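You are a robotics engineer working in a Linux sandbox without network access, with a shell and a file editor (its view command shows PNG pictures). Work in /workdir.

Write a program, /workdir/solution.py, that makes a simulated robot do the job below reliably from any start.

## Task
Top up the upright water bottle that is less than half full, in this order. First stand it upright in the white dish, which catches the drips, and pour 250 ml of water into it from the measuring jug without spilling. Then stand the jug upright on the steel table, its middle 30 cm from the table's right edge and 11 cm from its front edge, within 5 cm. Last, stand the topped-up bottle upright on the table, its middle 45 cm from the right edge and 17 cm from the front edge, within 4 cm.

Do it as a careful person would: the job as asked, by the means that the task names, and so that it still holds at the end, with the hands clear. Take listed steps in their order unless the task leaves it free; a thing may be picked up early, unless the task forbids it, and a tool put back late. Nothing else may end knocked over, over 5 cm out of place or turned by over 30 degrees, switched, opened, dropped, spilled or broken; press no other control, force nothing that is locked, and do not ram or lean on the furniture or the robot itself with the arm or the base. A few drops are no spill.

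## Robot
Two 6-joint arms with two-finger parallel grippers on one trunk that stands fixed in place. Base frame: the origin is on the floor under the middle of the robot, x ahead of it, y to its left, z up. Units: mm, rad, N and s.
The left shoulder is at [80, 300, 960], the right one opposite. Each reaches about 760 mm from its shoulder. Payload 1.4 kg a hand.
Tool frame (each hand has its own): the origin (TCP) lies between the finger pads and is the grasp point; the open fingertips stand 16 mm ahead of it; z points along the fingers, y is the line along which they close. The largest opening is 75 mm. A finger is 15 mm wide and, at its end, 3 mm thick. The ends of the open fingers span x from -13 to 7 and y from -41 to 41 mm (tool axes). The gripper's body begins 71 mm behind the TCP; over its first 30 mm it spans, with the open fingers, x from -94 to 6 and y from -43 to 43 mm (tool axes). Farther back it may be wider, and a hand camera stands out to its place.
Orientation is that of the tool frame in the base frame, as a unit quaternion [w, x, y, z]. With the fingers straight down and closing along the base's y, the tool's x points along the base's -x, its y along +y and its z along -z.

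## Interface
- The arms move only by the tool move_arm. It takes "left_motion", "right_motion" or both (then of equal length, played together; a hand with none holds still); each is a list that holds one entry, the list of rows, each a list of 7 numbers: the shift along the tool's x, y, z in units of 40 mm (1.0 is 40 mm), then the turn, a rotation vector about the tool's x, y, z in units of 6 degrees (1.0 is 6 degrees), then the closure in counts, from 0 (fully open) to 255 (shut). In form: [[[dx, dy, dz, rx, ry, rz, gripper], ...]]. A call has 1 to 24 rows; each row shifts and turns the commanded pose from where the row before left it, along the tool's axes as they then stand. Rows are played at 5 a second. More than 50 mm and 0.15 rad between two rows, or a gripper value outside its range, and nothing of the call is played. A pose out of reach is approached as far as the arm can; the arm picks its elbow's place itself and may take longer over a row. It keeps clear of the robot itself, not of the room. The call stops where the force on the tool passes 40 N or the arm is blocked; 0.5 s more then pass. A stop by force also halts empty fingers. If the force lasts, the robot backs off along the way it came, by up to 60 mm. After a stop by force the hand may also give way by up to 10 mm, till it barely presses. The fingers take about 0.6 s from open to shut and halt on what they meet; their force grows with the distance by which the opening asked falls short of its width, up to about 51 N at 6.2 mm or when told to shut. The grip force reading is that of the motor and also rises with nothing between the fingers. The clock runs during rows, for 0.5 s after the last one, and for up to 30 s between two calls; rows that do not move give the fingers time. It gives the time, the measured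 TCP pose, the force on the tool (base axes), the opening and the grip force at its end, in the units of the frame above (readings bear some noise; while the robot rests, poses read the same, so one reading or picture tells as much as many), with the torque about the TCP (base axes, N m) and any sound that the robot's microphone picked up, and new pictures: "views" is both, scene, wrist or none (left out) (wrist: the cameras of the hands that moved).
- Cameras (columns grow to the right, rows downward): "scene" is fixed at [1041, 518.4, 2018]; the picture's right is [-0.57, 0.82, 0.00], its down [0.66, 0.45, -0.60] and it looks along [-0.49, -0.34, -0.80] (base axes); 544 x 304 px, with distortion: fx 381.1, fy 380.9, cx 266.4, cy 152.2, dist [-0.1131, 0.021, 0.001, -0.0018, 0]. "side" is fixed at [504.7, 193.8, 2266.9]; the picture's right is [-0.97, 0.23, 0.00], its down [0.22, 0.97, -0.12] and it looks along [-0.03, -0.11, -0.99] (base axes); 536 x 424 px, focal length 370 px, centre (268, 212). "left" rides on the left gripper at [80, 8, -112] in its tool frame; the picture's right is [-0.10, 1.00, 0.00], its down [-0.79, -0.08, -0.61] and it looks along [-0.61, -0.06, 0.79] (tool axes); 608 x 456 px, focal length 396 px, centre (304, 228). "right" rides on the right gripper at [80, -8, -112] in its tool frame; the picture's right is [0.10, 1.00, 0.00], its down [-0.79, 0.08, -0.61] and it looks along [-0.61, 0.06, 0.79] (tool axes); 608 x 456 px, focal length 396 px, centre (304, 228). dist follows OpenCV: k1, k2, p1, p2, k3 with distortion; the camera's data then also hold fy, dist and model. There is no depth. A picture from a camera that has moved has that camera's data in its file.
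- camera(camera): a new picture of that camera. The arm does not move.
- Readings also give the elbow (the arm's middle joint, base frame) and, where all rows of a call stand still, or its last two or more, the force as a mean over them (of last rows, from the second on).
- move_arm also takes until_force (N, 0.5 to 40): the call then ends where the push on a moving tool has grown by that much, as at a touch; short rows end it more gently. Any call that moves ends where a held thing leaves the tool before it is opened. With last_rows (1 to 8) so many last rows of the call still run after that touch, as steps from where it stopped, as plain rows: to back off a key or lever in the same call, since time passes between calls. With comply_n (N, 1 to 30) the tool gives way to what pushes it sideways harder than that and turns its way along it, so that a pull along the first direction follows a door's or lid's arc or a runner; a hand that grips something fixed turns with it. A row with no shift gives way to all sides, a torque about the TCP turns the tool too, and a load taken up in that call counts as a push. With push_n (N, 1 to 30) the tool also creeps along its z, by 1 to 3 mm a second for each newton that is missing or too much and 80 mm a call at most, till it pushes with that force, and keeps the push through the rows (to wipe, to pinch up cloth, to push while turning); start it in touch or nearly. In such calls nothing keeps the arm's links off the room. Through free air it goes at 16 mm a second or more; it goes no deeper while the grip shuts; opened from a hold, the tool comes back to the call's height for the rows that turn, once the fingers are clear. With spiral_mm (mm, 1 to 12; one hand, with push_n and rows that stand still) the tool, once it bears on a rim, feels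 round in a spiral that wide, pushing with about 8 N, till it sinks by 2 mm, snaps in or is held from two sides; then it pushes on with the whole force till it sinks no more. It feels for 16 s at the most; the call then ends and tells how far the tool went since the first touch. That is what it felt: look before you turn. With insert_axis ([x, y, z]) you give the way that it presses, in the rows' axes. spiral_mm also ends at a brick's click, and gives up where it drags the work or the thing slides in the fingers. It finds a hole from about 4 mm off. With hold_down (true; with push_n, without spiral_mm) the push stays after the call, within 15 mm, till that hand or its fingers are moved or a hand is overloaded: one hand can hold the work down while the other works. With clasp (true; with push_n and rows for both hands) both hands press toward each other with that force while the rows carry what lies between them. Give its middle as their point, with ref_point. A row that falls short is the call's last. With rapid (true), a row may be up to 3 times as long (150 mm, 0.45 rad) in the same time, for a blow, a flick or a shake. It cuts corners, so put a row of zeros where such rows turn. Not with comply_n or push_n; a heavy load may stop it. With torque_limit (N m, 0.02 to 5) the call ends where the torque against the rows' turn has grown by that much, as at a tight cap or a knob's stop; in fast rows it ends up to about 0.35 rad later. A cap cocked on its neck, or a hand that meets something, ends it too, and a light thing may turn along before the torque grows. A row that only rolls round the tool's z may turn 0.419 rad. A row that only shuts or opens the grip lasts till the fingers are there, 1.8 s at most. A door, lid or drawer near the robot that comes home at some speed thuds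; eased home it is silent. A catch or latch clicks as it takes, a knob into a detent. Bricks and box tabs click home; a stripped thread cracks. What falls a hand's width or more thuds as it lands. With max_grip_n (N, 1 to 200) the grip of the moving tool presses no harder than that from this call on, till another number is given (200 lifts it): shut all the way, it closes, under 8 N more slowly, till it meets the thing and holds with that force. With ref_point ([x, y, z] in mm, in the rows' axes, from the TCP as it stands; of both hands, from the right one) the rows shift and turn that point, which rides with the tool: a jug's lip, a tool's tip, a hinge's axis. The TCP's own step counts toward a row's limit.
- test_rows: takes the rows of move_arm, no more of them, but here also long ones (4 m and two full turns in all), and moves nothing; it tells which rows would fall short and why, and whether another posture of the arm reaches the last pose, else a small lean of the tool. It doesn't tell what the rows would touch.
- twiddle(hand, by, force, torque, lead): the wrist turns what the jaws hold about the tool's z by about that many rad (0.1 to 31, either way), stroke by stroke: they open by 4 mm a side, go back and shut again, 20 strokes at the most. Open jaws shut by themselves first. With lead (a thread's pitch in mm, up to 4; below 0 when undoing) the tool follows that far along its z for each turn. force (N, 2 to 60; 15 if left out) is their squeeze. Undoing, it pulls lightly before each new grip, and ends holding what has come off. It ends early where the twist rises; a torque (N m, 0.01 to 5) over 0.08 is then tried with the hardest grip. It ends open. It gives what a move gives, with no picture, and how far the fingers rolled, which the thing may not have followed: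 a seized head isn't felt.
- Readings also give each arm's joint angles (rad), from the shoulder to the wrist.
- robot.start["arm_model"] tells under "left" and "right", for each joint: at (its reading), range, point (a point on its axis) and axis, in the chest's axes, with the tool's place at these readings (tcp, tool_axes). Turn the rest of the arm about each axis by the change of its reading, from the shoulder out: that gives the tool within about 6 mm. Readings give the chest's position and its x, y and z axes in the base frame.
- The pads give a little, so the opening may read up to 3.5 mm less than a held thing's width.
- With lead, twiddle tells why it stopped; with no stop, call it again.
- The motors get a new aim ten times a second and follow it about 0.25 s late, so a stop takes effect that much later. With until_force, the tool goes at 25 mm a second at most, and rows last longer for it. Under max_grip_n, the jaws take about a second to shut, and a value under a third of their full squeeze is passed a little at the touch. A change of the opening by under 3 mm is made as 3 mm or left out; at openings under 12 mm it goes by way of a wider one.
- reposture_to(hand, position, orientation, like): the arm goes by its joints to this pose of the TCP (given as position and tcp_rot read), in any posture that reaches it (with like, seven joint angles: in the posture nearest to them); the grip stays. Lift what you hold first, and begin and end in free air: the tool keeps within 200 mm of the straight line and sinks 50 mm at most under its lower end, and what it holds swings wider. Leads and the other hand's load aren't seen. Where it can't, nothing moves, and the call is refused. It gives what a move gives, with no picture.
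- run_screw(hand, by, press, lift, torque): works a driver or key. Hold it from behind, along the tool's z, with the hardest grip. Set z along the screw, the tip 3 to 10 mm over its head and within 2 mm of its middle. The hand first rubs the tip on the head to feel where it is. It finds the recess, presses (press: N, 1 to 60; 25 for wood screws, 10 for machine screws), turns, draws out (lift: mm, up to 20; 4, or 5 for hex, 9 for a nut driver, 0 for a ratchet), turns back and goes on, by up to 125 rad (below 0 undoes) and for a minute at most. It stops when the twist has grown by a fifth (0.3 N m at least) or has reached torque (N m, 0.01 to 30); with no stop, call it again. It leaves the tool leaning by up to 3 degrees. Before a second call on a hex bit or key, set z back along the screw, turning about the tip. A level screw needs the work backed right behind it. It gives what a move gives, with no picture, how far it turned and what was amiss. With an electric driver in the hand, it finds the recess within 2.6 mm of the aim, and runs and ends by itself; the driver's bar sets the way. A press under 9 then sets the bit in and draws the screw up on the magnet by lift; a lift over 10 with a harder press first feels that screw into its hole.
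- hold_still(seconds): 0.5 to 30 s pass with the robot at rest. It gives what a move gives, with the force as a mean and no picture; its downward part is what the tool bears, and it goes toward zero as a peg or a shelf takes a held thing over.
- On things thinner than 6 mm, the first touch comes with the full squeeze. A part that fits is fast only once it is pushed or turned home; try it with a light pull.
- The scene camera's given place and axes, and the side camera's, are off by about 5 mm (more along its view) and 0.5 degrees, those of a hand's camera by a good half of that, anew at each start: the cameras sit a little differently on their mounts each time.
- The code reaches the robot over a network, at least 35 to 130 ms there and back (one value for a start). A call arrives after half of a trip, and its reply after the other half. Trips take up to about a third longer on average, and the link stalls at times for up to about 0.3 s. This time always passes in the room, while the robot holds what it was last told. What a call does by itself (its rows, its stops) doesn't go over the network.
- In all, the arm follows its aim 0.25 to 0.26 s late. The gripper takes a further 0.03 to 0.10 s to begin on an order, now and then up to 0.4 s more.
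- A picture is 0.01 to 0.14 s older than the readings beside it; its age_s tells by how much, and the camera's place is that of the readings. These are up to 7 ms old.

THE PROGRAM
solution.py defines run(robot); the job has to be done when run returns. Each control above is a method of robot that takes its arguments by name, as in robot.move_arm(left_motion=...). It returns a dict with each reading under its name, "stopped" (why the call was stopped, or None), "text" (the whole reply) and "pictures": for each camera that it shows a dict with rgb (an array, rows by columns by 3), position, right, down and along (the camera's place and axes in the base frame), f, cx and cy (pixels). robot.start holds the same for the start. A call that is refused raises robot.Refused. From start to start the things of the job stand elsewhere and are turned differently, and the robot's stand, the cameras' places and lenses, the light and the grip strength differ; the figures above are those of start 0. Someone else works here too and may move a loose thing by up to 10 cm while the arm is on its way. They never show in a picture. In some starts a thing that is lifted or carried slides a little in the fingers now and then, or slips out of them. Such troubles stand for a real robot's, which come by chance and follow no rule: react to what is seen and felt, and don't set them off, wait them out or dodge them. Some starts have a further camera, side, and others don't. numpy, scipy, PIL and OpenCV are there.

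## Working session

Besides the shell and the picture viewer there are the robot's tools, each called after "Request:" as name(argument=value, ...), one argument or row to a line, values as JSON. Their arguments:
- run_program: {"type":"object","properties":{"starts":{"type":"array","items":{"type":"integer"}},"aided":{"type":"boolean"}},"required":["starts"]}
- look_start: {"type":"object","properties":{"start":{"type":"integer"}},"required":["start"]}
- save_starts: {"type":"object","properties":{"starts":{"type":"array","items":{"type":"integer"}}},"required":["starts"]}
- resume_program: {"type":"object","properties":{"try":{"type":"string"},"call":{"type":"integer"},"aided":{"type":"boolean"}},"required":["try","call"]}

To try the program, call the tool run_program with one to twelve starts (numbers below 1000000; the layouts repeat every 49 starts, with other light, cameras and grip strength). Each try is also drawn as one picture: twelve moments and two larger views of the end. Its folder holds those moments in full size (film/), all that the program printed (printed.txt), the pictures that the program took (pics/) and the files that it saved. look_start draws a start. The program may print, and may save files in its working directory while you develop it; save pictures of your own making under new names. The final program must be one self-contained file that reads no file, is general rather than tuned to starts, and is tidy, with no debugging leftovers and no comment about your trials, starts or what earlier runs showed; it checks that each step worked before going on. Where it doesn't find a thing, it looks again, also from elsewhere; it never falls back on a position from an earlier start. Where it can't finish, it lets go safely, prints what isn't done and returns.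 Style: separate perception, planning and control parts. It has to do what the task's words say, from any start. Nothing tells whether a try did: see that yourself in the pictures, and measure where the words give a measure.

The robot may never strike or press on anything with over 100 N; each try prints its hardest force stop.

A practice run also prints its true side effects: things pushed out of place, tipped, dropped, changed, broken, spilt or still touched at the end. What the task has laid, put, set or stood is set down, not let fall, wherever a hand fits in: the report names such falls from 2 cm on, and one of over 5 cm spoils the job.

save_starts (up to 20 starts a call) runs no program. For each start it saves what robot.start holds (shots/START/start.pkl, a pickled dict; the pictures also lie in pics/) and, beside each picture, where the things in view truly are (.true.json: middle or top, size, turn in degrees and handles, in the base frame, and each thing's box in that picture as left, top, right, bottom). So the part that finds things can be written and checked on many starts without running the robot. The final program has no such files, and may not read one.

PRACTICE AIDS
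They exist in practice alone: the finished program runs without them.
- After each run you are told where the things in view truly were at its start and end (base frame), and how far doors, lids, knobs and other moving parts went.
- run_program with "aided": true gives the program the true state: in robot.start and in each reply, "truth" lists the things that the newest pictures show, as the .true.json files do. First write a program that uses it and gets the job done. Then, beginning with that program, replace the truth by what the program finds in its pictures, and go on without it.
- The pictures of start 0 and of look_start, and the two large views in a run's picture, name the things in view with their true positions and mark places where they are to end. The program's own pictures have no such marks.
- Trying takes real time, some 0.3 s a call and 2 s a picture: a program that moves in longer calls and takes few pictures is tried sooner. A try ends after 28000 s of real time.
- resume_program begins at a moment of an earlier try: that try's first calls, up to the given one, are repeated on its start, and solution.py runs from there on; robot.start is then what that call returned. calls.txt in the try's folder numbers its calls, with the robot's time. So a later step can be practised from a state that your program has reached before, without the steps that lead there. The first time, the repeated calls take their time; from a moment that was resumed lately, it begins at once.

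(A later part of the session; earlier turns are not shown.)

```bash
cd /workdir && cat src/60_plan.py
```

```text
# ======================================================================================
# Planning: clearances, views, routes, grips and places
# ======================================================================================

LIFT = {"bottle": 62.0, "jug": 35.0}

Grip = namedtuple("Grip", "frame stand_off opening force widths")
Grip.__doc__ = """The tool's poses in the thing's frame, the opening to come with, the squeeze, and the
range of openings that tell of a good hold."""


def unease(value, comfort):
    """0 where the value is comfortable, 1 where it is nil, and more below that."""
    return np.maximum(1 - value / comfort, 0) ** 2


def best_posture(cost, draws, width, size):
    """A search by random draws that close in on the best ones."""
    rng = np.random.default_rng(0)
    for spread in np.geomspace(width, width / 5, 7):
        best = draws[np.argsort(cost(draws))[:size // 12]]
        parents = np.repeat(best, 12, 0)
        strides = rng.normal(size=(len(parents), 1)) * 0.3 * (rng.permutation(parents) - parents)
        draws = np.r_[best, parents + strides + rng.normal(size=parents.shape) * spread]
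    return draws[np.argmin(cost(draws))]


class Room:
    """What one limb and its load have to keep clear of."""
    FURNITURE = np.array([  # boxes from the table's corner
        [(0, -600, -900), (900, 1400, 0)],  # the table
        [(-30, -600, 0), (900, -10, 60)], [(100, -600, 0), (900, 70, 900)],  # the pump and its post
        [(285, 480, 0), (900, 1400, 130)], [(340, 370, 0), (900, 1400, 130)],  # the heap of bottles
        [(395, 0, 0), (900, 1400, 280)]])
    UNSEEN = np.array([[(-70, -60, 0), (400, 950, 240)]])
    TRUNK = np.array([[(-120, -370, 0), (130, 370, 1000)], [(-60, -60, 0), (60, 60, 2000)]])

    def __init__(self, world, limb, without=(), places=(), postures=None):
        """places are (thing, pose) pairs to come, postures those that the other limb will take.
        While a thing is missing, the hand keeps above all that may stand on the table."""
        self.limb, other = limb, world.other(limb)
        boxes = self.FURNITURE if all(thing.found for thing in world.loose) else np.r_[self.FURNITURE, self.UNSEEN]
        self.boxes = np.r_[boxes + world.table.spot, self.TRUNK]
        things = [(thing, thing.pose) for thing in world.loose
                  if thing.found and thing not in without and thing.holder is not limb]
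        self.solids = [(thing.shape, inverse(frame)) for thing, frame in things + list(places)]
        postures = other.posture[None] if postures is None else postures
        balls = other.balls(postures)
        self.arm = Balls(balls.centres.reshape(-1, 3), np.tile(balls.radii, len(postures)))

    def distance(self, points, table=True):
        boxes = self.boxes if table else self.boxes[1:]
        each = points[..., None, :]
        gaps = [box_distance(np.maximum(boxes[:, 0] - each, each - boxes[:, 1])).min(-1)]
        gaps += [shape.distance(apply(back, points)) for shape, back in self.solids]
        if len(self.arm.radii):
            gaps.append((pair_distances(points, self.arm.centres) - self.arm.radii).min(-1))
        return np.min(gaps, 0)

    def clearance(self, postures, opening=75.0, table=True):
        balls = self.limb.balls(postures, opening)
        return (self.distance(balls.centres, table) - balls.radii).min(-1)

    def load_clearance(self, thing, frames):
        return self.distance(apply(frames, thing.shape.skin), table=False).min(-1)

    def strain(self, tools, opening, weight=0.0, centre=np.zeros(3)):
        """0 for tool poses that are easily reached and free, 1 or more for those that can't be used.
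        The grips are high enough to clear the table."""
        chain = self.limb.chain
        postures, misses = self.limb.solve(tools)
        margin = np.minimum(chain.margin(postures), chain.margin(postures + weight * chain.sag(postures, centre)))
        gaps = self.clearance(postures, opening, table=False)
        return np.minimum(misses / 2 + unease(margin, 0.2) + unease(gaps, 25), 10)


def pair_distances(points, others):
    return np.sqrt(np.maximum(norm(points)[..., None] ** 2 + norm(others) ** 2 - 2 * points @ others.T, 0))


NOWHERE = np.zeros((0, 6))


def from_above(eyes):
    return 1.5 * unease(eyes[:, 2] - TABLE_HEIGHT, 380)


class Scout:
    """Plans where an empty hand goes to look, and by which route."""

    def __init__(self, world):
        self.world = world

    def view(self, room, sights, liking, shunned=()):
        """A posture from which the sets of points show large, unhidden and against the bare table.
        liking rates the camera's place; shunned are places that were of no use."""
        limb = room.limb

        def cost(postures):
            cameras = limb.camera(postures)
            eyes = origin(cameras)
            total = (3 * unease(room.clearance(postures), 70) + unease(limb.chain.margin(postures), 0.15)
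                     + 0.1 * norm(postures - limb.posture))
            total += sum(self._sight_cost(room, cameras, points) for points in sights) / len(sights)
            total += sum(2 * unease(norm(eyes - eye), 200) for eye in shunned)
            return total + liking(eyes)

        best = best_posture(cost, self._aimed_postures(limb, np.concatenate(sights).mean(0)), 0.06, 360)
        return limb.posture if cost(limb.posture[None])[0] < cost(best[None])[0] + 0.15 else best

    @staticmethod
    def _aimed_postures(limb, target):
        """Random postures that have the target in the clear part of the picture."""
        rng = np.random.default_rng(0)
        azimuths, dips, rolls, distances, offsets = rng.uniform(
            (-1.6, 0.1, -2.1, 260, 0.1), (1.6, 1.4, 2.1, 560, 0.45), (2500, 5)).T
        sights = tool_pose(target, bearing(target - limb.shoulder) + azimuths, dips)
        cameras = (sights @ standing(np.outer(-distances, UP), rolls + np.pi / 2)
                   @ pose(axes=rotation(np.outer(offsets, (-1, 0, 0)))))
        postures, misses = limb.chain.solve(cameras @ inverse(limb.mount))
        return np.r_[[limb.posture], postures[(misses < 30) & (limb.chain.margin(postures) > -0.15)]]

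    def _sight_cost(self, room, cameras, points):
        points = points[::max(len(points) // 20, 1)]
        eyes = origin(cameras)[:, None]
        inside = room.limb.lens.depth_in_view(apply(inverse(cameras), points))
        hidden = np.clip(1 - inside / 25, 0, 1) + np.maximum(-inside, 0) / 500
        blocked = np.clip(1 - room.arm.sight_gaps(eyes, points[::5]).min(-1) / 20, 0, 1)
        rays = points - eyes
        behind = points + rays * ((points[:, 2] - TABLE_HEIGHT) / np.maximum(-rays[..., 2], 1))[..., None]
        x, y, _ = np.moveaxis(behind - self.world.table.spot, -1, 0)
        cluttered = np.clip(np.maximum.reduce([(x - 280) / 150, -y / 300, -x / 600, (y - 1300) / 300]), 0, 1)
        distance = norm(rays.mean(1))
        return (4 * hidden.mean(1) + 2 * blocked.mean(1) + 0.8 * cluttered.mean(1)
                + distance / 400 + 4 * unease(distance, 260))

    def route(self, room, start, goal, opening):
        """Postures that lead to the goal, straight or by one stop, or None."""
        def clearances(vias, count):
            shares = np.linspace(0, 1, count)[:, None]
            vias = vias[:, None]
            return room.clearance(np.concatenate([start + (vias - start) * shares, vias + (goal - vias) * shares], 1),
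                                  opening)

        def cost(vias):
            return (norm(vias - start) + norm(goal - vias) + 4 * unease(clearances(vias, 7), 50).sum(1)
                    + 10 * unease(room.limb.chain.margin(vias), 0.1))

        via = (start + goal) / 2
        gaps = clearances(via[None], 25)[0]
        ends = min(gaps[0], gaps[-1])
        if gaps.min() < min(40, ends - 3):
            scatter = np.random.default_rng(0).normal(size=(250, 6)) * (0.3 + np.abs(goal - start) / 3)
            via = best_posture(cost, via + scatter, 0.15, 60)
            gaps = clearances(via[None], 25)[0]
        return np.array([via, goal]) if gaps.min() > min(12, ends - 5) else None


class Handler:
    """Plans how the things are gripped, carried and put."""
    NECK_HEIGHT, NECK_PITCHES, NECK_TURNS = 224.0, rad([15, 5, -5]), rad(np.arange(-60, 61, 10))
    BAR = np.array([-94.6, 0.0, 93.0])
    CENTRES = {"bottle": np.array([0.0, 0.0, 60.0]), "jug": np.array([0.0, 0.0, 45.0])}
    JUG_WEIGHT, SLIDING_LOAD, POUR_TILTS = 6.7, 3.0, rad([15, 30, 50, 70])
    LIP_BEHIND, LIP_CLEARANCE = 3.5, 8.0  # from the middle of the mouth, and from the bottle

    def __init__(self, world):
        self.world = world
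        self.pourer = world.limbs["right"]
        frame = self._pinch(self.BAR, np.pi, rad(2.2), 1, rad(14)) @ pose((0, 0, 10))
        self.handle_grip = Grip(frame, frame @ pose((0, 0, -85)), 42, 200, (6, 17))

    def _room(self, limb, *without):
        return Room(self.world, limb, without, postures=NOWHERE)

    def _held_strain(self, room, thing, frames, grips, weight):
        return room.strain(frames @ grips, 25, weight, apply(inverse(grips), self.CENTRES[thing.name]))

    @staticmethod
    def _pinch(point, outward, slant, side, pitch):
        """A tool that closes across a slanted wall, coming along it from one side."""
        lean = pose(axes=rotation((0, slant, 0)))
        return standing(point, outward) @ lean @ tool_pose((0, 0, 0), side * np.pi / 2, pitch)

    # ----- the bottle

    def neck_grip(self, spots, weight):
        """The limb and the grip that best take the bottle to all these spots."""
        bottle, options = self.world.bottle, []
        for limb in self.world.limbs.values():
            room = self._room(limb, bottle)
            for pitch in self.NECK_PITCHES:
                tools = self._neck_tools(limb, bottle.spot, pitch)
                costs = (self._neck_costs(room, bottle.spot, tools, weight)
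                         + room.strain(tools @ pose((0, 0, -80)), 75))
                cost = costs.min() + 0.3 * (self.NECK_PITCHES[0] - pitch) + sum(
                    self._neck_costs(room, spot, self._neck_tools(limb, spot, pitch), weight).min() for spot in spots)
                options.append((cost, limb, inverse(bottle.pose) @ tools[np.argmin(costs)]))
        cost, limb, frame = min(options, key=lambda option: option[0])
        if cost > 4 * (len(spots) + 1):
            raise Setback("the bottle or its place is out of reach")
        return limb, Grip(frame, frame @ pose((0, 0, -80)), 75, 25, (18, 36))

    def _neck_tools(self, limb, spot, pitch):
        return tool_pose(spot + UP * self.NECK_HEIGHT, bearing(spot - limb.shoulder) + self.NECK_TURNS, pitch)

    def _neck_costs(self, room, spot, tools, weight):
        centres = apply(inverse(tools), spot + self.CENTRES["bottle"])
        azimuths = wrap(bearing(tools[:, :3, 2]) - bearing(spot - room.limb.shoulder))
        return (room.strain(tools, 75, weight, centres) + 0.2 * azimuths ** 2
                + 0.3 * room.strain(shifted(tools, UP * LIFT["bottle"]), 25, weight, centres))

    def bottle_pose(self, bottle, spots):
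        """The held bottle's upright pose at the first spot, turned to suit the limb at all of them."""
        limb, grip = bottle.holder, inverse(bottle.frame)
        room = self._room(limb, bottle)
        turns = bearing(spots[0] - limb.shoulder) + self.NECK_TURNS - bearing(grip[:3, 2])
        costs = sum(self._neck_costs(room, spot, standing(spot, turns) @ grip, limb.weight)
                    + room.strain(standing(spot, turns) @ grip @ pose((0, 0, -80)), 75) for spot in spots)
        return standing(spots[0], turns[np.argmin(costs)])

    def dish_spot(self, home):
        """Where the dish has to stand for pouring: where it is, or nearer to the pouring arm."""
        world, dish = self.world, self.world.dish.spot
        ways, turns = combinations(np.arange(20, 161, 15), rad([-50, -25, 0, 25, 50]))
        spots = np.r_[[dish], dish + ways[:, None] * heading(bearing(self.pourer.shoulder - dish) + turns)]
        edge = spots[:, 0] - world.table.spot[0]
        room = self._room(self.pourer, world.dish, world.bottle)
        costs = (self._pour_costs(spots + DISH.FLOOR)[1].min(1) + apart(spots, dish) / 400
                 + 0.15 * (apart(spots, dish) > 1) + 0.1 * (apart(spots, home) > DISH_LEEWAY - 10))
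        costs[1:] += (2 * unease(edge - 40, 25) + unease(apart(spots, world.table.spot + JUG_GOAL) - 90, 70)
                      + 2 * unease(room.load_clearance(world.dish, pose(spots)), 25))[1:]
        return spots[np.argmin(costs)]

    def last_spots(self, home, dish_stays=False):
        """Where the dish and the bottle end: each within its leeway, and apart from one another."""
        world = self.world
        goal, dish = world.table.spot + BOTTLE_GOAL, world.dish.spot
        offsets = lattice(np.arange(-48, 49, 3), np.arange(-48, 49, 3))
        dishes = dish[None] if dish_stays else np.r_[[dish], home + offsets[norm(offsets) < DISH_LEEWAY]]
        bottles = goal + offsets[norm(offsets) < BOTTLE_LEEWAY]
        reach = np.min([apart(bottles, limb.shoulder) for limb in world.limbs.values()], 0)
        jug_gap = JUG.distance(apply(inverse(world.jug.pose), bottles + UP * 100)) - 32
        bottle_costs = (2 * unease(BOTTLE_LEEWAY - apart(bottles, goal), 22) + apart(bottles, goal) / 200
                        + unease(730 - reach, 70) + unease(jug_gap, 25))
        dish_costs = (2 * unease(DISH_LEEWAY - apart(dishes, home), 16) + apart(dishes, dish) / 1000
                      + 0.12 * (apart(dishes, dish) > 1) + unease(dishes[:, 0] - world.table.spot[0] - 30, 20)
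                      + unease(JUG.distance(apply(inverse(world.jug.pose), dishes + UP * 35)) - 61, 15))
        costs = dish_costs[:, None] + bottle_costs + unease(pair_distances(dishes, bottles) - 90, 18)
        best_dish, best_bottle = np.unravel_index(np.argmin(costs), costs.shape)
        return dishes[best_dish], bottles[best_bottle]

    # ----- the jug

    def handle_strain(self, frames):
        """How hard it is to lift the jug by its handle at these poses."""
        room, grip, jug = self._room(self.pourer, self.world.jug), self.handle_grip, self.world.jug
        return np.maximum.reduce([
            room.strain(frames @ grip.stand_off, grip.opening), room.strain(frames @ grip.frame, grip.opening),
            self._held_strain(room, jug, shifted(frames, UP * LIFT["jug"]), grip.frame, self.JUG_WEIGHT)])

    def rim_stroke(self):
        """A pinch of the rim, and the pose to which it slides the jug so that the handle can be taken."""
        jug = self.world.jug
        room = self._room(self.pourer, jug)
        angles, sides, pitches = combinations(rad(np.r_[-135:-30:15, 45:150:15]), (-1, 1), rad([15, 25, 40, 55]))
        points = heading(angles) * 58 + np.outer(JUG.LIP[2] - 8 * np.tan(pitches), UP)
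        grips = self._pinch(points, angles, JUG.SLANT, sides, pitches) @ pose((0, 0, 4))
        strains = np.maximum(room.strain(jug.pose @ grips, 42), room.strain(jug.pose @ shifted(grips, UP * 55), 42))
        strains += 0.4 * (pitches < rad(20))
        usable = np.argsort(strains)[:np.clip((strains < 0.7).sum(), 1, 36)]
        grips, strains = grips[usable], strains[usable]

        toward = unit((self.pourer.shoulder - jug.spot) * (1, 1, 0))
        shifts = np.r_[np.outer((0, 40, 80), toward), [(0, -50, 0), (0, 50, 0), (50, 0, 0)]]
        picks, turns = combinations(np.arange(len(shifts)), rad(np.arange(-150, 151, 15)))
        shares = np.array([0.25, 0.5, 0.75, 1])
        paths = standing(jug.spot + shifts[picks, None] * shares[:, None], yaw_of(jug.pose) + np.outer(turns, shares))
        ends = paths[:, -1]
        left = self.handle_strain(ends)
        askew = np.abs(wrap(yaw_of(ends) - bearing(origin(ends) - self.pourer.shoulder) - np.pi / 2))
        edge = origin(ends)[:, 0] - self.world.table.spot[0]
        costs = (2 * np.minimum(left, 1) + askew * np.where(left > 0.5, 1, 0.15) + norm(shifts[picks]) / 200
                 + 0.05 * np.abs(turns) + 2 * unease(room.load_clearance(jug, paths).min(1), 15)
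                 + 2 * unease(edge - min(40, edge[0] - 25), 25))
        totals = costs[:, None] + strains + 3 * self._held_strain(room, jug, ends[:, None], grips, self.SLIDING_LOAD)
        best = np.unravel_index(np.argsort(totals, None)[:80], totals.shape)
        paths, grips = paths[best[0]], grips[best[1]]
        tools = paths @ grips[:, None]
        strains = np.maximum(room.strain(tools, 10).max(1), room.strain(shifted(tools[:, -1], UP * 55), 42))
        pick = np.argmin(totals[best] + 3 * strains)
        if strains[pick] < 1 and norm(step_between(jug.pose, paths[pick, -1])) > 0.1:
            return Grip(grips[pick], shifted(grips[pick], UP * 55), 42, 200, (0, 14)), paths[pick]
        raise Setback("the jug can't be turned to the hand")

    def jug_pose(self):
        """The pose at the jug's goal that suits the arm and leaves room for the bottle."""
        world, jug = self.world, self.world.jug
        goal = world.table.spot + JUG_GOAL
        xs, ys, turns = combinations((-25, 0, 25), (-30, -15, 0, 15), rad(np.arange(45, 150, 15)))
        frames = standing(goal + np.c_[xs, ys, 0 * xs], bearing(goal - self.pourer.shoulder) + turns)
        frames = frames @ pose(-JUG.MIDDLE)
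        room = Room(world, self.pourer, [jug], [(world.bottle, pose(world.table.spot + BOTTLE_GOAL))], NOWHERE)
        costs = (self.handle_strain(frames) + unease(room.load_clearance(jug, frames), 45) + np.hypot(xs, ys) / 60
                 + 0.1 * np.abs(turns - np.pi / 2))
        return frames[np.argmin(costs)]

    @classmethod
    def pouring_pose(cls, mouth, azimuth, tilt, back=0.0):
        """The jug with its lip over the mouth (or so far back), as low as is safely clear of the bottle."""
        turn = rotation((0, tilt, 0))
        wall = (resampled(JUG.FRONT, 2)[0] - JUG.LIP) @ turn.T - (cls.LIP_BEHIND, 0, 0)
        radii, heights = BOTTLE.samples.T
        under = np.abs(wall[:, :1]) < radii + cls.LIP_CLEARANCE / 2
        rise = np.where(under, heights - BOTTLE.MOUTH[2] - wall[:, 2:], 0).max() + cls.LIP_CLEARANCE
        lip = mouth - (cls.LIP_BEHIND + back) * heading(azimuth) + rise * UP
        return standing(lip, azimuth) @ pose(axes=turn) @ pose(-JUG.LIP)

    def _pour_costs(self, spots):
        azimuths = bearing(spots - self.pourer.shoulder)[:, None] + rad(np.arange(45, 101, 11))
        room = self._room(self.pourer, *self.world.loose)
        mouths = spots[:, None] + BOTTLE.MOUTH
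        costs = [self._held_strain(room, self.world.jug, self.pouring_pose(mouths, azimuths, tilt),
                                   self.handle_grip.frame, self.JUG_WEIGHT - 2.5 * tilt) for tilt in self.POUR_TILTS]
        return azimuths, np.max(costs, 0)

    def pour_azimuth(self):
        """The direction in which the spout best points at the bottle, and the strain of that."""
        azimuths, costs = self._pour_costs(self.world.bottle.spot[None])
        best = np.argmin(costs[0] + 0.02 * np.abs(np.arange(costs.shape[1]) - 3))
        return azimuths[0, best], costs[0, best]

    # ----- either of them

    def carry_route(self, thing, start, end):
        """Poses that take a held thing from start to end, by a detour where that is easier."""
        limb = thing.holder
        room, grip = Room(self.world, limb), inverse(thing.frame)
        middle = line_between(start, end, 2)[0]
        detours = lattice((-100, -50, 0, 50), (-120, -60, 0, 60), (0, 50))
        vias = shifted(middle, detours)
        paths = np.concatenate([line_between(start, vias, 5), line_between(vias, end, 5)], 1)
        gaps = room.load_clearance(thing, paths)
        strains = self._held_strain(room, thing, paths, grip, limb.weight)
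        best = np.argmin((unease(gaps, 20) + strains).sum(1) + norm(detours) / 100)
        if gaps[best].min() < min(0, gaps[best, 0], gaps[best, -1]) - 3:
            raise Setback(f"there is no free way for the {thing.name}")
        return paths[best]

    def free_pose(self, thing):
        """The nearest upright pose at which a held thing can be set down."""
        world, limb = self.world, thing.holder
        if thing is world.bottle and world.over_dish(thing.spot):
            return standing(world.dish.spot + DISH.FLOOR, yaw_of(thing.pose))
        room, steps = Room(world, limb), np.arange(-200, 201, 25)
        spots = (thing.spot + lattice(steps, steps)) * (1, 1, 0) + UP * TABLE_HEIGHT
        frames = standing(spots, yaw_of(thing.pose) + bearing(spots - limb.shoulder) - bearing(thing.spot - limb.shoulder))
        costs = (apart(spots, thing.spot) / 200 + 3 * unease(room.load_clearance(thing, frames), 20)
                 + 3 * unease(spots[:, 0] - world.table.spot[0] - 30, 25)
                 + self._held_strain(room, thing, frames, inverse(thing.frame), limb.weight))
        return frames[np.argmin(costs)]
```

```bash
cd /workdir && cat src/80_skills.py src/85_pour.py
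```

```text
# ======================================================================================
# Control: looking, taking, carrying and putting down
# ======================================================================================

class Hands:
    """The two arms at work: one handles a thing while the other one's camera watches."""

    def __init__(self, robot, world):
        self.world = world
        self.lookout, self.scout, self.handler = Lookout(robot, world), Scout(world), Handler(world)
        self.arms = {limb: Arm(robot, world, limb) for limb in world.limbs.values()}
        self.grips = {}  # of the limbs whose fingers are at a thing

    # ----- empty hands

    def rise(self):
        """Brings both hands up from beside the table's front edge."""
        for limb, arm in self.arms.items():
            tool = limb.chain.forward(limb.posture)[0]
            raised = pose(origin(tool) + (-20, 0, 200), rotation((0, -0.6, 0)) @ tool[:3, :3])
            arm.travel(limb.chain.solve(line_between(tool, raised, 6))[0])

    def go(self, limb, posture, opening=75.0):
        if norm(posture - limb.posture) < 0.02:
            return
        route = self.scout.route(Room(self.world, limb), limb.posture, posture, opening)
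        if route is None:
            raise Setback(f"there is no free way for the {limb.hand} hand")
        self.arms[limb].open(opening, wait=False)
        self.arms[limb].travel(route)

    def view(self, limb, sights, liking=from_above, shunned=()):
        self.go(limb, self.scout.view(Room(self.world, limb), sights, liking, shunned))

    def watch(self, limb, tools, places, sights=None, liking=from_above):
        """Takes the other hand to a view of the places, (thing, pose) pairs, and out of the way of
        this limb, whose tool is to pass these poses."""
        watcher = self.world.other(limb)
        postures = np.r_[[limb.posture], limb.solve(np.array(tools))[0]]
        sights = sights or [apply(frame, thing.shape.skin) for thing, frame in places]
        self.go(watcher, self.scout.view(Room(self.world, watcher, places=places, postures=postures), sights, liking))

    def seek(self, thing):
        """Makes sure of a thing's pose, looking from up to four places."""
        near = min(self.world.limbs.values(), key=lambda limb: apart(limb.shoulder, thing.spot))
        shunned = [] if thing.first_eye is None else [thing.first_eye]
        for limb in (near, self.world.other(near)) * 2:
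            self.view(limb, [apply(thing.pose, thing.shape.skin)], shunned=shunned)
            self.lookout.look(limb, self.world.loose)
            if thing.sure:
                return
            shunned.append(origin(limb.camera()))
        thing.found = False
        raise Setback(f"the {thing.name} is not to be seen")

    # ----- taking and letting go

    def take(self, limb, thing, grip, later=(), near=()):
        """Grips a thing. It is to pass the later poses; the near things are kept in view as well."""
        arm, planned = self.arms[limb], thing.pose
        self.watch(limb, [planned @ grip.stand_off] + [frame @ grip.frame for frame in (planned, *later)],
                   [(thing, frame) for frame in (planned, *later)] + [(other, other.pose) for other in near])
        self.go(limb, limb.solve(thing.pose @ grip.stand_off)[0], grip.opening)
        self._make_sure(limb, thing, planned)
        self.grips[limb] = grip
        arm.take_up(0.7)
        arm.move(thing.pose @ np.array([grip.stand_off, grip.frame]), STEADY)
        self._make_sure(limb, thing, planned)
        arm.take_up(0.7)
        arm.move(thing.pose @ grip.frame, GENTLE)
        arm.settle(3)
        arm.shut(grip.force)
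        if not self.holds(limb):
            raise Setback(f"the fingers missed the {thing.name}")
        self.world.attach(thing, limb, origin(grip.frame))
        limb.centre = apply(thing.frame, Handler.CENTRES[thing.name])

    def _make_sure(self, limb, thing, planned):
        """Checks by both cameras that a thing still stands where the grip was planned for."""
        watched = self.lookout.look(self.world.other(limb), [thing])
        step = step_between(planned, thing.pose)
        if not thing.sure or norm(step[:3]) > 25 or not thing.shape.ROUND and abs(step[5]) > rad(15):
            raise Setback(f"the {thing.name} has been moved")
        if not self.lookout.glance(limb, thing) and not watched:
            thing.sure = False
            raise Setback(f"the {thing.name} is not where it was")

    def holds(self, limb):
        narrowest, widest = self.grips[limb].widths
        return narrowest <= limb.opening <= widest

    def let_go(self, limb):
        """Takes the load off the arm, opens the fingers and draws them back."""
        arm, grip, thing = self.arms[limb], self.grips[limb], self.world.held_by(limb)
        if limb.weight:
            arm.follow(arm.goal[None], STEADY, 0.0)
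        if thing:
            self.world.stand(thing, thing.spot, yaw_of(thing.pose), 8)
        arm.open(grip.opening)
        del self.grips[limb]
        arm.move(limb.tool(arm.goal) @ inverse(grip.frame) @ grip.stand_off, STEADY)

    # ----- held things

    def lift(self, thing, weight, height):
        """Takes up a thing's weight, of which a guess is given, and raises it."""
        arm = self.arms[thing.holder]
        arm.follow(arm.goal[None], STEADY, weight)
        arm.move(shifted(thing.holder.tool(arm.goal), UP * height), STEADY)
        for _ in range(3):
            if abs(arm.miss()[2]) > 8 and self.holds(thing.holder):
                arm.follow(arm.goal[None], STEADY, np.clip(arm.weigh(), 0.2, 13))
        self.world.loosen(thing, thing.slide(1))
        self.check(thing)

    def check(self, thing, *near):
        """Makes sure of the hold, and looks how the thing sits in the fingers. Tells which things were seen."""
        if not self.holds(thing.holder):
            raise Setback(f"the {thing.name} has slipped out")
        return self.lookout.look(self.world.other(thing.holder), [*near, thing])

    def lead(self, thing, frames, pace=STEADY, weight=None):
        """Takes a held thing on straight lines through these poses."""
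        self.arms[thing.holder].move(frames @ inverse(thing.frame), pace, weight)

    def carry(self, thing, frame):
        limb = thing.holder
        self.lead(thing, self.handler.carry_route(thing, limb.tool(self.arms[limb].goal) @ thing.frame, frame))
        self.arms[limb].settle(5, origin(thing.frame), rounds=2)

    def hover(self, thing, place, height, *near):
        """Brings a held thing upright above the pose that place() gives by the newest pictures."""
        for _ in range(4):
            self.carry(thing, shifted(place(), UP * height))
            self.check(thing, *near)
            if apart(thing.spot, origin(place())) < 8 and tilt_of(thing.pose) < rad(3.5):
                return
        raise Setback(f"the {thing.name} can't be brought over its place")

    def put(self, thing, frame):
        """Sets a held thing down from above and lets go of it."""
        limb = thing.holder
        if thing.spot[2] > origin(frame)[2] + 18:
            self.lead(thing, shifted(frame, UP * 10))
        self.lead(thing, frame, GENTLE)
        self.let_go(limb)

    def free(self, limb):
        """Sets down what the limb holds at the nearest free place, and clears the hand."""
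        arm, thing = self.arms[limb], self.world.held_by(limb)
        if thing and limb.weight and self.holds(limb):
            frame = self.handler.free_pose(thing)
            if apart(thing.spot, origin(frame)) > 10:
                self.carry(thing, shifted(frame, UP * LIFT[thing.name]))
            self.put(thing, frame)
        elif limb in self.grips:
            arm.follow(limb.posture[None], STEADY, 0.0)
            self.let_go(limb)


# ======================================================================================
# Control: pouring
# ======================================================================================

class Pour:
    """Tilts the lifted jug about its lip, which the watching camera keeps over the bottle's mouth,
    until the level in the bottle has risen by the amount."""
    FLOW, LEAST_FLOW = 15.0, 4.0  # ml for each s
    BEAT = 1.1  # the time of one step and one picture, and about that of ending the stream
    SHORTFALL = 10.0
    BACK = 35.0  # of the lip from the mouth, before and after

    def __init__(self, hands):
        self.hands, self.world, self.lookout, self.gauge = hands, hands.world, hands.lookout, hands.lookout.gauge
        self.jug, self.bottle = self.world.jug, self.world.bottle
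        self.limb = self.jug.holder
        self.arm, self.watcher = hands.arms[self.limb], self.world.other(self.limb)
        self.water = (self.arm.weigh() - JUG.EMPTY_WEIGHT) / WATER_WEIGHT + self.gauge.poured  # with what is poured
        self.first_weight = self.limb.weight + self.gauge.poured * WATER_WEIGHT
        self.dry_tilt = JUG.brimming_tilt(self.water - self.gauge.poured + 120)  # up to which no water runs
        self.tilt = max(self.dry_tilt - rad(10), 0.0)
        self.azimuth = hands.handler.pour_azimuth()[0]
        self.usual_score, self.blind_looks = 0.0, 0

    def run(self):
        self._approach()
        try:
            for _ in range(3):
                self._stream()
                self._pause()
                if self.gauge.poured > AMOUNT - self.SHORTFALL:
                    break
        finally:
            if self.hands.holds(self.limb):
                self._aim(self.tilt - rad(8))
                self._aim(self.tilt, self.BACK)

    def _pose(self, tilt, back=0.0):
        return Handler.pouring_pose(apply(self.bottle.pose, BOTTLE.MOUTH), self.azimuth, tilt, back)

    def _approach(self):
        """Brings the jug near, and finds how it lies to the bottle from ahead and then from the side."""
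        self._watch(rad(5), [self.jug.pose, *line_between(self.jug.pose, self._pose(self.tilt, self.BACK), 3)])
        self._check_bottle()
        self.hands.carry(self.jug, self._pose(self.tilt, self.BACK))
        self._check_bottle()
        self._watch(rad(60), [self.jug.pose])
        if self.jug not in self._check_bottle():
            raise Setback("the jug's lip is not to be seen")
        self._aim(self.tilt)
        self.gauge.start(self.lookout.picture(self.watcher), inverse(self.watcher.camera()) @ self.bottle.pose)

    def _watch(self, angle, way):
        """Takes the watcher to a view from this angle off the spout's direction."""
        def liking(eyes):
            sights = eyes - apply(self.bottle.pose, BOTTLE.MOUTH)
            return 1.5 * wrap(bearing(sights) - self.azimuth - angle) ** 2 + ((sights[:, 2] - 60) / 120) ** 2

        tilts = [self.tilt, JUG.brimming_tilt(self.water - AMOUNT - 100)]
        frames = [*way, *(self._pose(tilt) for tilt in tilts)]
        bottle = apply(self.bottle.pose, np.concatenate([circle(30, height, 5)[0] for height in (60, 120, 180, 233)]))
        rims = [apply(self._pose(tilt), JUG.rim[0]) for tilt in tilts]
        self.hands.watch(self.limb, [frame @ inverse(self.jug.frame) for frame in frames],
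                         [(self.jug, frame) for frame in frames],
                         [bottle, bottle, *rims, apply(self._pose(self.dry_tilt), JUG.skin)], liking)

    def _check_bottle(self):
        before = self.bottle.spot
        seen = self.hands.check(self.jug, self.bottle)
        if self.bottle not in seen or apart(before, self.bottle.spot) > 20:
            self.bottle.sure = self.world.dish.sure = False
            raise Setback("the bottle is not where it was")
        return seen

    def _stream(self):
        """Tilts on, and more slowly toward the end, till the water on its way makes up the amount."""
        record = [(self.world.clock - self.BEAT, self.gauge.poured)]
        for _ in range(70):
            miss = self._look()
            record = record[-2:] + [(self.world.clock, self.gauge.poured)]
            flow = max(record[-1][1] - record[0][1], 0) / (record[-1][0] - record[0][0])
            missing = AMOUNT - self.gauge.poured
            if missing < flow * self.BEAT + 2:
                return
            if self.tilt > rad(88) or self.water - JUG.capacity(self.tilt) > self.gauge.poured + 300:
                raise Setback("the level in the bottle doesn't rise")
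            wanted = np.clip(missing / 5, self.LEAST_FLOW, self.FLOW)
            release = max(wanted * self.BEAT + 1.1 * (wanted - flow), 0)
            tilt = max(JUG.brimming_tilt(JUG.capacity(self.tilt) - release), min(self.tilt + rad(4), self.dry_tilt))
            self._aim(tilt if miss < 5 or tilt <= self.dry_tilt else self.tilt)
        raise Setback("the pouring takes too long")

    def _pause(self):
        """Ends the stream, lets the last drops fall and reads the calm level."""
        self.dry_tilt = self.tilt - rad(3)
        self._aim(self.tilt - rad(7))
        for _ in range(2):
            self._aim(self.tilt)
            self._look()

    def _look(self):
        """Follows the bottle, the jug and the level. Gives how far the lip is off its place."""
        lookout, watcher = self.lookout, self.watcher
        if not self.hands.holds(self.limb):
            raise Setback("the jug has slipped out")
        picture = lookout.picture(watcher)
        if not lookout.track(watcher, picture, self.bottle, tries=0):
            self._check_bottle()
        score = lookout.track(watcher, picture, self.jug, tries=0, least=0.8 * self.usual_score)
        seen = score or lookout.locate(watcher, picture, self.jug)
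        self.usual_score, self.blind_looks = score, 0 if seen else self.blind_looks + 1
        if self.blind_looks > 3:
            raise Setback("the jug's lip is not to be seen")
        self.gauge.read(picture)
        return apart(apply(self.jug.pose, JUG.LIP), apply(self._pose(self.tilt), JUG.LIP))

    def _aim(self, tilt, back=0.0):
        self.tilt = max(tilt, 0.0)
        self.limb.centre = apply(self.jug.frame, Handler.CENTRES["jug"] + (25 * self.tilt, 0, 0))
        self.arm.take_up(0.5)
        self.hands.lead(self.jug, self._pose(self.tilt, back),
                        weight=self.first_weight - self.gauge.poured * WATER_WEIGHT)
```

```bash
cd /workdir && cat src/90_job.py; cat build.sh wd.py ed.py dev.py; cat t11.py
```

```text
# ======================================================================================
# The job
# ======================================================================================

class Job:
    """Takes the first step that is not done, judged by what the cameras have seen, until none is left."""
    ZONES = [("right", 300), ("right", 570), ("left", 620), ("left", 350), ("left", 780), ("right", 160)]
    MOST_STEPS, MOST_SETBACKS = 40, 8
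    HOVER = 10.0  # of the bottle's foot over the dish's floor while it draws the dish along

    def __init__(self, robot):
        self.robot, self.world = robot, World(robot.start)
        self.hands = Hands(robot, self.world)
        self.handler, self.lookout, self.gauge = self.hands.handler, self.hands.lookout, self.hands.lookout.gauge
        self.dish_home = None  # from the table's corner, noted before the dish is first drawn away
        self.looked_from = []

    def run(self):
        setbacks = 0
        for count in range(self.MOST_STEPS):
            try:
                step = self.next_step() if count else self.hands.rise
                if step is None or setbacks > self.MOST_SETBACKS:
                    break
                step()
            except (Setback, self.robot.Refused) as trouble:
                print(f"Setback: {trouble}")
                setbacks += 1
                self.free_hands()
        self.free_hands()
        undone = self.undone()
        print("Not done: " + "; ".join(undone) if undone else f"Done: poured {self.gauge.poured:.0f} ml.")

    def free_hands(self):
        for limb in self.world.limbs.values():
            for _ in range(3):
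                try:
                    self.hands.free(limb)
                    break
                except (Setback, self.robot.Refused) as trouble:
                    print(f"Setback: {trouble}")

    # ----- the state of the job

    def next_step(self):
        world = self.world
        if not world.table.found:
            return self.find_table
        if not world.jug.holder and not all(thing.sure for thing in world.loose):
            return self.find_things
        if not self.is_filled() and not self.is_bottle_ready():
            return self.stand_bottle_in_dish
        if not self.is_filled() or not self.is_jug_placed():
            if not world.jug.holder:
                return self.take_jug if self.handler.handle_strain(world.jug.pose) < 0.5 else self.turn_jug
            return self.stand_jug if self.is_filled() else self.pour
        if not self.is_bottle_placed() or not self.is_dish_home():
            return self.stand_bottle_on_table
        return None

    def undone(self):
        checks = [(self.is_filled(), f"the pouring ({self.gauge.poured:.0f} ml are in)"),
                  (self.is_jug_placed(), "standing the jug at its place"),
                  (self.is_bottle_placed(), "standing the bottle at its place"),
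                  (self.is_dish_home(), "putting the dish back")]
        return [name for done, name in checks if not done]

    def is_filled(self):
        return self.gauge.poured > AMOUNT - 2 * Pour.SHORTFALL

    def is_bottle_ready(self):
        return self.world.over_dish(self.world.bottle.spot) and self.handler.pour_azimuth()[1] < 0.9

    def is_jug_placed(self):
        jug = self.world.jug
        return (jug.sure and not jug.holder
                and apart(apply(jug.pose, JUG.MIDDLE), self.world.table.spot + JUG_GOAL) < JUG_LEEWAY - 8)

    def is_bottle_placed(self):
        bottle = self.world.bottle
        return (bottle.sure and not bottle.holder and not self.world.over_dish(bottle.spot)
                and apart(bottle.spot, self.world.table.spot + BOTTLE_GOAL) < BOTTLE_LEEWAY - 3)

    def is_dish_home(self):
        return apart(self.world.dish.spot, self.home()) < DISH_LEEWAY - 2

    def home(self):
        return self.world.dish.spot if self.dish_home is None else self.world.table.spot + self.dish_home

    # ----- looking

    def find_table(self):
        right, corner = self.world.limbs["right"], self.world.table.spot
        self.hands.view(right, [corner + lattice((-65, 5, 75, 145), (-80, -30, 30, 90))],
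                        lambda eyes: norm((eyes - corner - (45, 150, 0)) * (0.01, 0.005, 0)), self.looked_from)
        if not self.lookout.find_table(right):
            self.looked_from.append(origin(right.camera()))
            raise Setback("the table's corner is not to be seen")

    def find_things(self):
        world = self.world
        first_time = not any(thing.found for thing in world.loose)
        eyes = []
        for count, (hand, middle) in enumerate(self.ZONES):
            if all(thing.found for thing in world.loose) and not (first_time and count < 4):
                break
            limb, zone = world.limbs[hand], lattice((30, 140, 250), middle + np.array([-110, 0, 110]), (0, 140))
            self.hands.view(limb, [world.table.spot + zone], shunned=self.looked_from)
            self.lookout.look(limb, world.loose)
            eyes.append(origin(limb.camera()))
        for thing in world.loose:
            if not thing.found:
                self.looked_from += eyes
                raise Setback(f"the {thing.name} is not to be seen")
            if not thing.sure:
                self.hands.seek(thing)

    # ----- the bottle and the dish

    def stand_bottle_in_dish(self):
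        bottle, dish = self.world.bottle, self.world.dish
        self.take_bottle([dish.spot + DISH.FLOOR, self.handler.dish_spot(self.home()) + DISH.FLOOR])
        self.lower_into_dish()
        self.draw_dish(self.handler.dish_spot(self.home()))
        self.set_down(bottle, standing(dish.spot + DISH.FLOOR, yaw_of(bottle.pose)), dish)

    def stand_bottle_on_table(self):
        bottle, dish = self.world.bottle, self.world.dish
        dish_spot, spot = self.handler.last_spots(self.home())
        self.take_bottle([dish_spot + DISH.FLOOR, spot])
        if apart(dish_spot, dish.spot) > 1:
            self.lower_into_dish()
            self.draw_dish(dish_spot)
            self.hands.lead(bottle, standing(dish.spot + DISH.FLOOR + np.outer((self.HOVER, LIFT["bottle"]), UP),
                                             yaw_of(bottle.pose)))
        elif bottle.spot[2] < TABLE_HEIGHT + LIFT["bottle"] / 2:
            self.hands.lead(bottle, shifted(bottle.pose, UP * (LIFT["bottle"] - self.HOVER)))
        spot = self.handler.last_spots(self.home(), dish_stays=True)[1]
        frame = self.handler.bottle_pose(bottle, [spot])
        beside = shifted(frame, unit(spot - dish.spot) * max(108 - apart(spot, dish.spot), 0))
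        self.hands.hover(bottle, lambda: beside, LIFT["bottle"], dish)
        self.hands.lead(bottle, shifted(beside, UP * self.HOVER))
        self.set_down(bottle, frame, dish)

    def take_bottle(self, spots):
        """Lifts the bottle, in the dish only a little, by the grip that suits these later spots."""
        bottle, dish = self.world.bottle, self.world.dish
        weight = BOTTLE.EMPTY_WEIGHT + WATER_WEIGHT * BOTTLE.volume(self.gauge.level)
        limb, grip = self.handler.neck_grip(spots, weight)
        later = [standing(spot + UP * LIFT["bottle"] / 2, yaw_of(bottle.pose)) for spot in spots]
        self.hands.take(limb, bottle, grip, later, near=[dish])
        self.hands.lift(bottle, weight, self.HOVER if self.world.over_dish(bottle.spot) else LIFT["bottle"])

    def lower_into_dish(self):
        bottle, dish = self.world.bottle, self.world.dish
        if bottle.spot[2] < TABLE_HEIGHT + LIFT["bottle"] / 2 and self.world.over_dish(bottle.spot):
            return

        def place():
            return self.handler.bottle_pose(bottle, [dish.spot + DISH.FLOOR])

        self.hands.hover(bottle, place, LIFT["bottle"], dish)
        if not dish.sure and dish not in self.hands.check(bottle, dish):
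            raise Setback("the dish is not to be seen")
        self.hands.lead(bottle, standing(dish.spot + DISH.FLOOR + UP * self.HOVER, yaw_of(bottle.pose)))

    def draw_dish(self, spot):
        """Slides the dish to a spot by the foot of the bottle, which hovers in it."""
        bottle, dish = self.world.bottle, self.world.dish
        for _ in range(3):
            if apart(spot, dish.spot) < 5:
                return
            self.dish_home = self.home() - self.world.table.spot
            ahead = spot + unit(spot - dish.spot) * DISH.SLACK + DISH.FLOOR + UP * self.HOVER
            self.hands.arms[bottle.holder].take_up(0.7)
            self.hands.lead(bottle, standing(ahead, yaw_of(bottle.pose)), GENTLE)
            self.world.stand(dish, spot, 0.0, 8)
            if dish not in self.hands.check(bottle, dish):
                raise Setback("the dish is not to be seen")

    # ----- the jug

    def turn_jug(self):
        """Pinches the rim and slides the jug round, so that its handle comes within reach."""
        jug, limb = self.world.jug, self.handler.pourer
        grip, path = self.handler.rim_stroke()
        self.hands.take(limb, jug, grip, path[1::2])
        arm = self.hands.arms[limb]
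        arm.follow(arm.goal[None], STEADY, Handler.SLIDING_LOAD)
        self.hands.lead(jug, path)
        self.hands.let_go(limb)
        self.world.loosen(jug, variances((8, 8, 0), (0, 0, 8)))
        self.lookout.look(self.world.other(limb), [jug])

    def take_jug(self):
        jug = self.world.jug
        self.hands.take(self.handler.pourer, jug, self.handler.handle_grip, [shifted(jug.pose, UP * LIFT["jug"])])
        self.hands.lift(jug, Handler.JUG_WEIGHT - WATER_WEIGHT * self.gauge.poured, LIFT["jug"])

    def pour(self):
        Pour(self.hands).run()

    def stand_jug(self):
        jug, frame = self.world.jug, self.handler.jug_pose()
        way = [*line_between(jug.pose, shifted(frame, UP * LIFT["jug"]), 3), frame]
        tools = [each @ inverse(jug.frame) for each in way] + [frame @ self.handler.handle_grip.stand_off]
        self.hands.watch(jug.holder, tools, [(jug, each) for each in way], [apply(frame, JUG.skin)])
        self.hands.check(jug, self.world.dish, self.world.bottle)
        jug.holder.centre = apply(jug.frame, Handler.CENTRES["jug"])
        self.hands.hover(jug, lambda: frame, LIFT["jug"])
        self.set_down(jug, frame)

    def set_down(self, thing, frame, *near):
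        watcher = self.world.other(thing.holder)
        self.hands.put(thing, frame)
        self.lookout.look(watcher, [*near, thing])


def run(robot):
    Job(robot).run()
#!/bin/bash
# ./build.sh [extra dev files]  -> solution.py ; with no args the final file
cd /workdir
if [ $# -eq 0 ]; then cat src/*.py > solution.py; else cat wd.py src/*.py "$@" > solution.py; fi
python3 -m py_compile solution.py && wc -l solution.py
import signal
def _timeout(*_): raise SystemExit('watchdog')
signal.signal(signal.SIGALRM,_timeout); signal.alarm(900)
def sub(p,a,b,n=1):
    p=p if p.startswith('/') else '/workdir/'+p
    s=open(p).read();assert a in s,(p,a);open(p,'w').write(s.replace(a,b,n))
def cut(p,a,b,new):
    "replace from the start of a up to the start of b (None: the end)"
    p=p if p.startswith('/') else '/workdir/'+p
    s=open(p).read();i=s.index(a);j=len(s) if b is None else s.index(b,i+1);open(p,'w').write(s[:i]+new+s[j:])
import json,glob,pickle,os,sys,time
from mont import mont
for _f in sorted(glob.glob('/workdir/src/*.py')): exec(compile(open(_f).read(),_f,'exec'))
np.set_printoptions(precision=2,suppress=True,linewidth=170)
def load(p,name=None,opening=75):
    p=p.replace('.png','');d=json.load(open(p+'.json')); d['rgb']=cv2.imread(p+'.png')[:,:,::-1].copy()
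    P=Picture(name or d.get('h') or p.split('_')[-1],d,opening);P.d=d;return P
COL=[(0,0,255),(0,255,0),(0,255,255),(255,0,255),(255,255,0)]
def draw(P,uvs,s=1,crop=None,txt='',r=3):
    im=P.rgb[:,:,::-1].copy(); o=np.zeros(2)
    if crop is not None: im=im[crop[1]:crop[1]+crop[3],crop[0]:crop[0]+crop[2]]; o=np.array(crop[:2])
    im=cv2.resize(im,None,fx=s,fy=s,interpolation=cv2.INTER_CUBIC)
    for k,uv in enumerate(uvs):
        for u in uv:
            if np.all(np.abs(u)<5000): cv2.circle(im,tuple(int(x) for x in np.round(((u-o+.5)*s-.5)*4)),r,COL[k%5],-1,cv2.LINE_AA,2)
    cv2.putText(im,txt,(5,im.shape[0]-8),0,.55,(255,255,255),1,cv2.LINE_AA)
    return im
def truths(s):
    T={}
    for f in glob.glob(f'/workdir/shots/{s%49}/pics/*.true.json'):
        for th in json.load(open(f))['things']: T[th['name']]=th
    j=T['measuring jug'];y=rad(j['yaw']+180);c=np.array(j['centre'])+14.7*heading(y)
    if 'filling table apron' in T: a=np.array(T['filling table apron']['top'][:2])
    else: a=np.array(T['pump switch']['centre'][:2])+[-49,639]
    return dict(jug=standing((c[0],c[1],890),y),bottle=standing((*T['part-filled water bottle']["centre"][:2],890)),dish=standing((*T["dish"]["top"][:2],890)),table=standing((a[0]-110,a[1]-650,890)))
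def adj(T):
    R=T[:3,:3];p=T[:3,3];S=np.array([[0,-p[2],p[1]],[p[2],0,-p[0]],[-p[1],p[0],0]]);return np.block([[R,S@R],[np.zeros((3,3)),R]])
def plot(x,ys,lo,hi,txt='',marks=(),size=(400,190),cols=((0,0,255),(0,160,0),(255,0,0),(0,0,0),(200,0,200))):
    im=np.full((size[1],size[0],3),255,np.uint8);X=lambda v:(np.asarray(v)-x[0])/(x[-1]-x[0])*(size[0]-1);Y=lambda v:(hi-np.clip(v,lo,hi))/(hi-lo)*(size[1]-1)
    cv2.line(im,(0,int(Y(0))),(size[0],int(Y(0))),(180,180,180))
    for m in marks: cv2.line(im,(int(X(m)),0),(int(X(m)),size[1]),(0,200,220))
    for y,c in zip(ys,cols): cv2.polylines(im,[np.int32(np.c_[X(x),Y(y)])],False,c,1,cv2.LINE_AA)
    cv2.rectangle(im,(0,0),(size[0]-1,size[1]-1),(0,0,0));cv2.putText(im,txt,(5,15),0,.45,(0,0,0),1,cv2.LINE_AA);return im
from dev import *
def world(s):
    S=pickle.load(open(f'shots/{s}/start.pkl','rb'));W=World(S);T=truths(s)
    W.place(W.table,T['table'],variances(1,.1))
    for t in W.loose: W.stand(t,origin(T[t.name]),yaw_of(T[t.name]),2)
    return W
if __name__=='__main__':
  for s in range(39):
    W=world(s);H=Handler(W);t=time.time();home=W.dish.spot
    D=H.dish_spot(home);d=D-home
    limb,g=H.neck_grip([home+DISH.FLOOR,D+DISH.FLOOR],2.3);out=f'{s:2d} dish {apart(home,H.pourer.shoulder):.0f} move {d[:2].round()} neck {limb.hand[0]} p{-np.degrees(np.arcsin(g.frame[2,2])):.0f}'
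    W.stand(W.dish,D,0,2);W.stand(W.bottle,D,0,2);az,c=H.pour_azimuth();out+=f' pour {np.degrees(az-bearing(D-H.pourer.shoulder)):.0f} {c:.2f}'
    for k in range(3):
        c=H.handle_strain(W.jug.pose);out+=f' | h{np.degrees(wrap(yaw_of(W.jug.pose)+np.pi)):.0f} {c:.2f}'
        if c<.5: break
        try: g,path=H.rim_stroke()
        except Setback as e: out+=str(e);break
        out+=f' rim p{-np.degrees(np.arcsin(g.frame[2,2])):.0f} sh{apart(origin(path[-1]),W.jug.spot):.0f}';W.stand(W.jug,origin(path[-1]),yaw_of(path[-1]),2)
    F=H.jug_pose();W.stand(W.jug,origin(F),yaw_of(F),2);out+=f' | jug {(apply(F,JUG.MIDDLE)-W.table.spot-JUG_GOAL)[:2].round()} h{np.degrees(wrap(yaw_of(F)+np.pi)):.0f} {H.handle_strain(F):.2f}'
    D2,B=H.last_spots(home);out+=f' | dish {apart(D2,D):.0f}/{apart(D2,home):.0f} bot {apart(B,W.table.spot+BOTTLE_GOAL):.0f} gap {apart(D2,B):.0f}'
    limb,g=H.neck_grip([D2+DISH.FLOOR,B],4.8);out+=f' {limb.hand[0]} p{-np.degrees(np.arcsin(g.frame[2,2])):.0f}'
    print(out,f'{time.time()-t:.1f}s')
```

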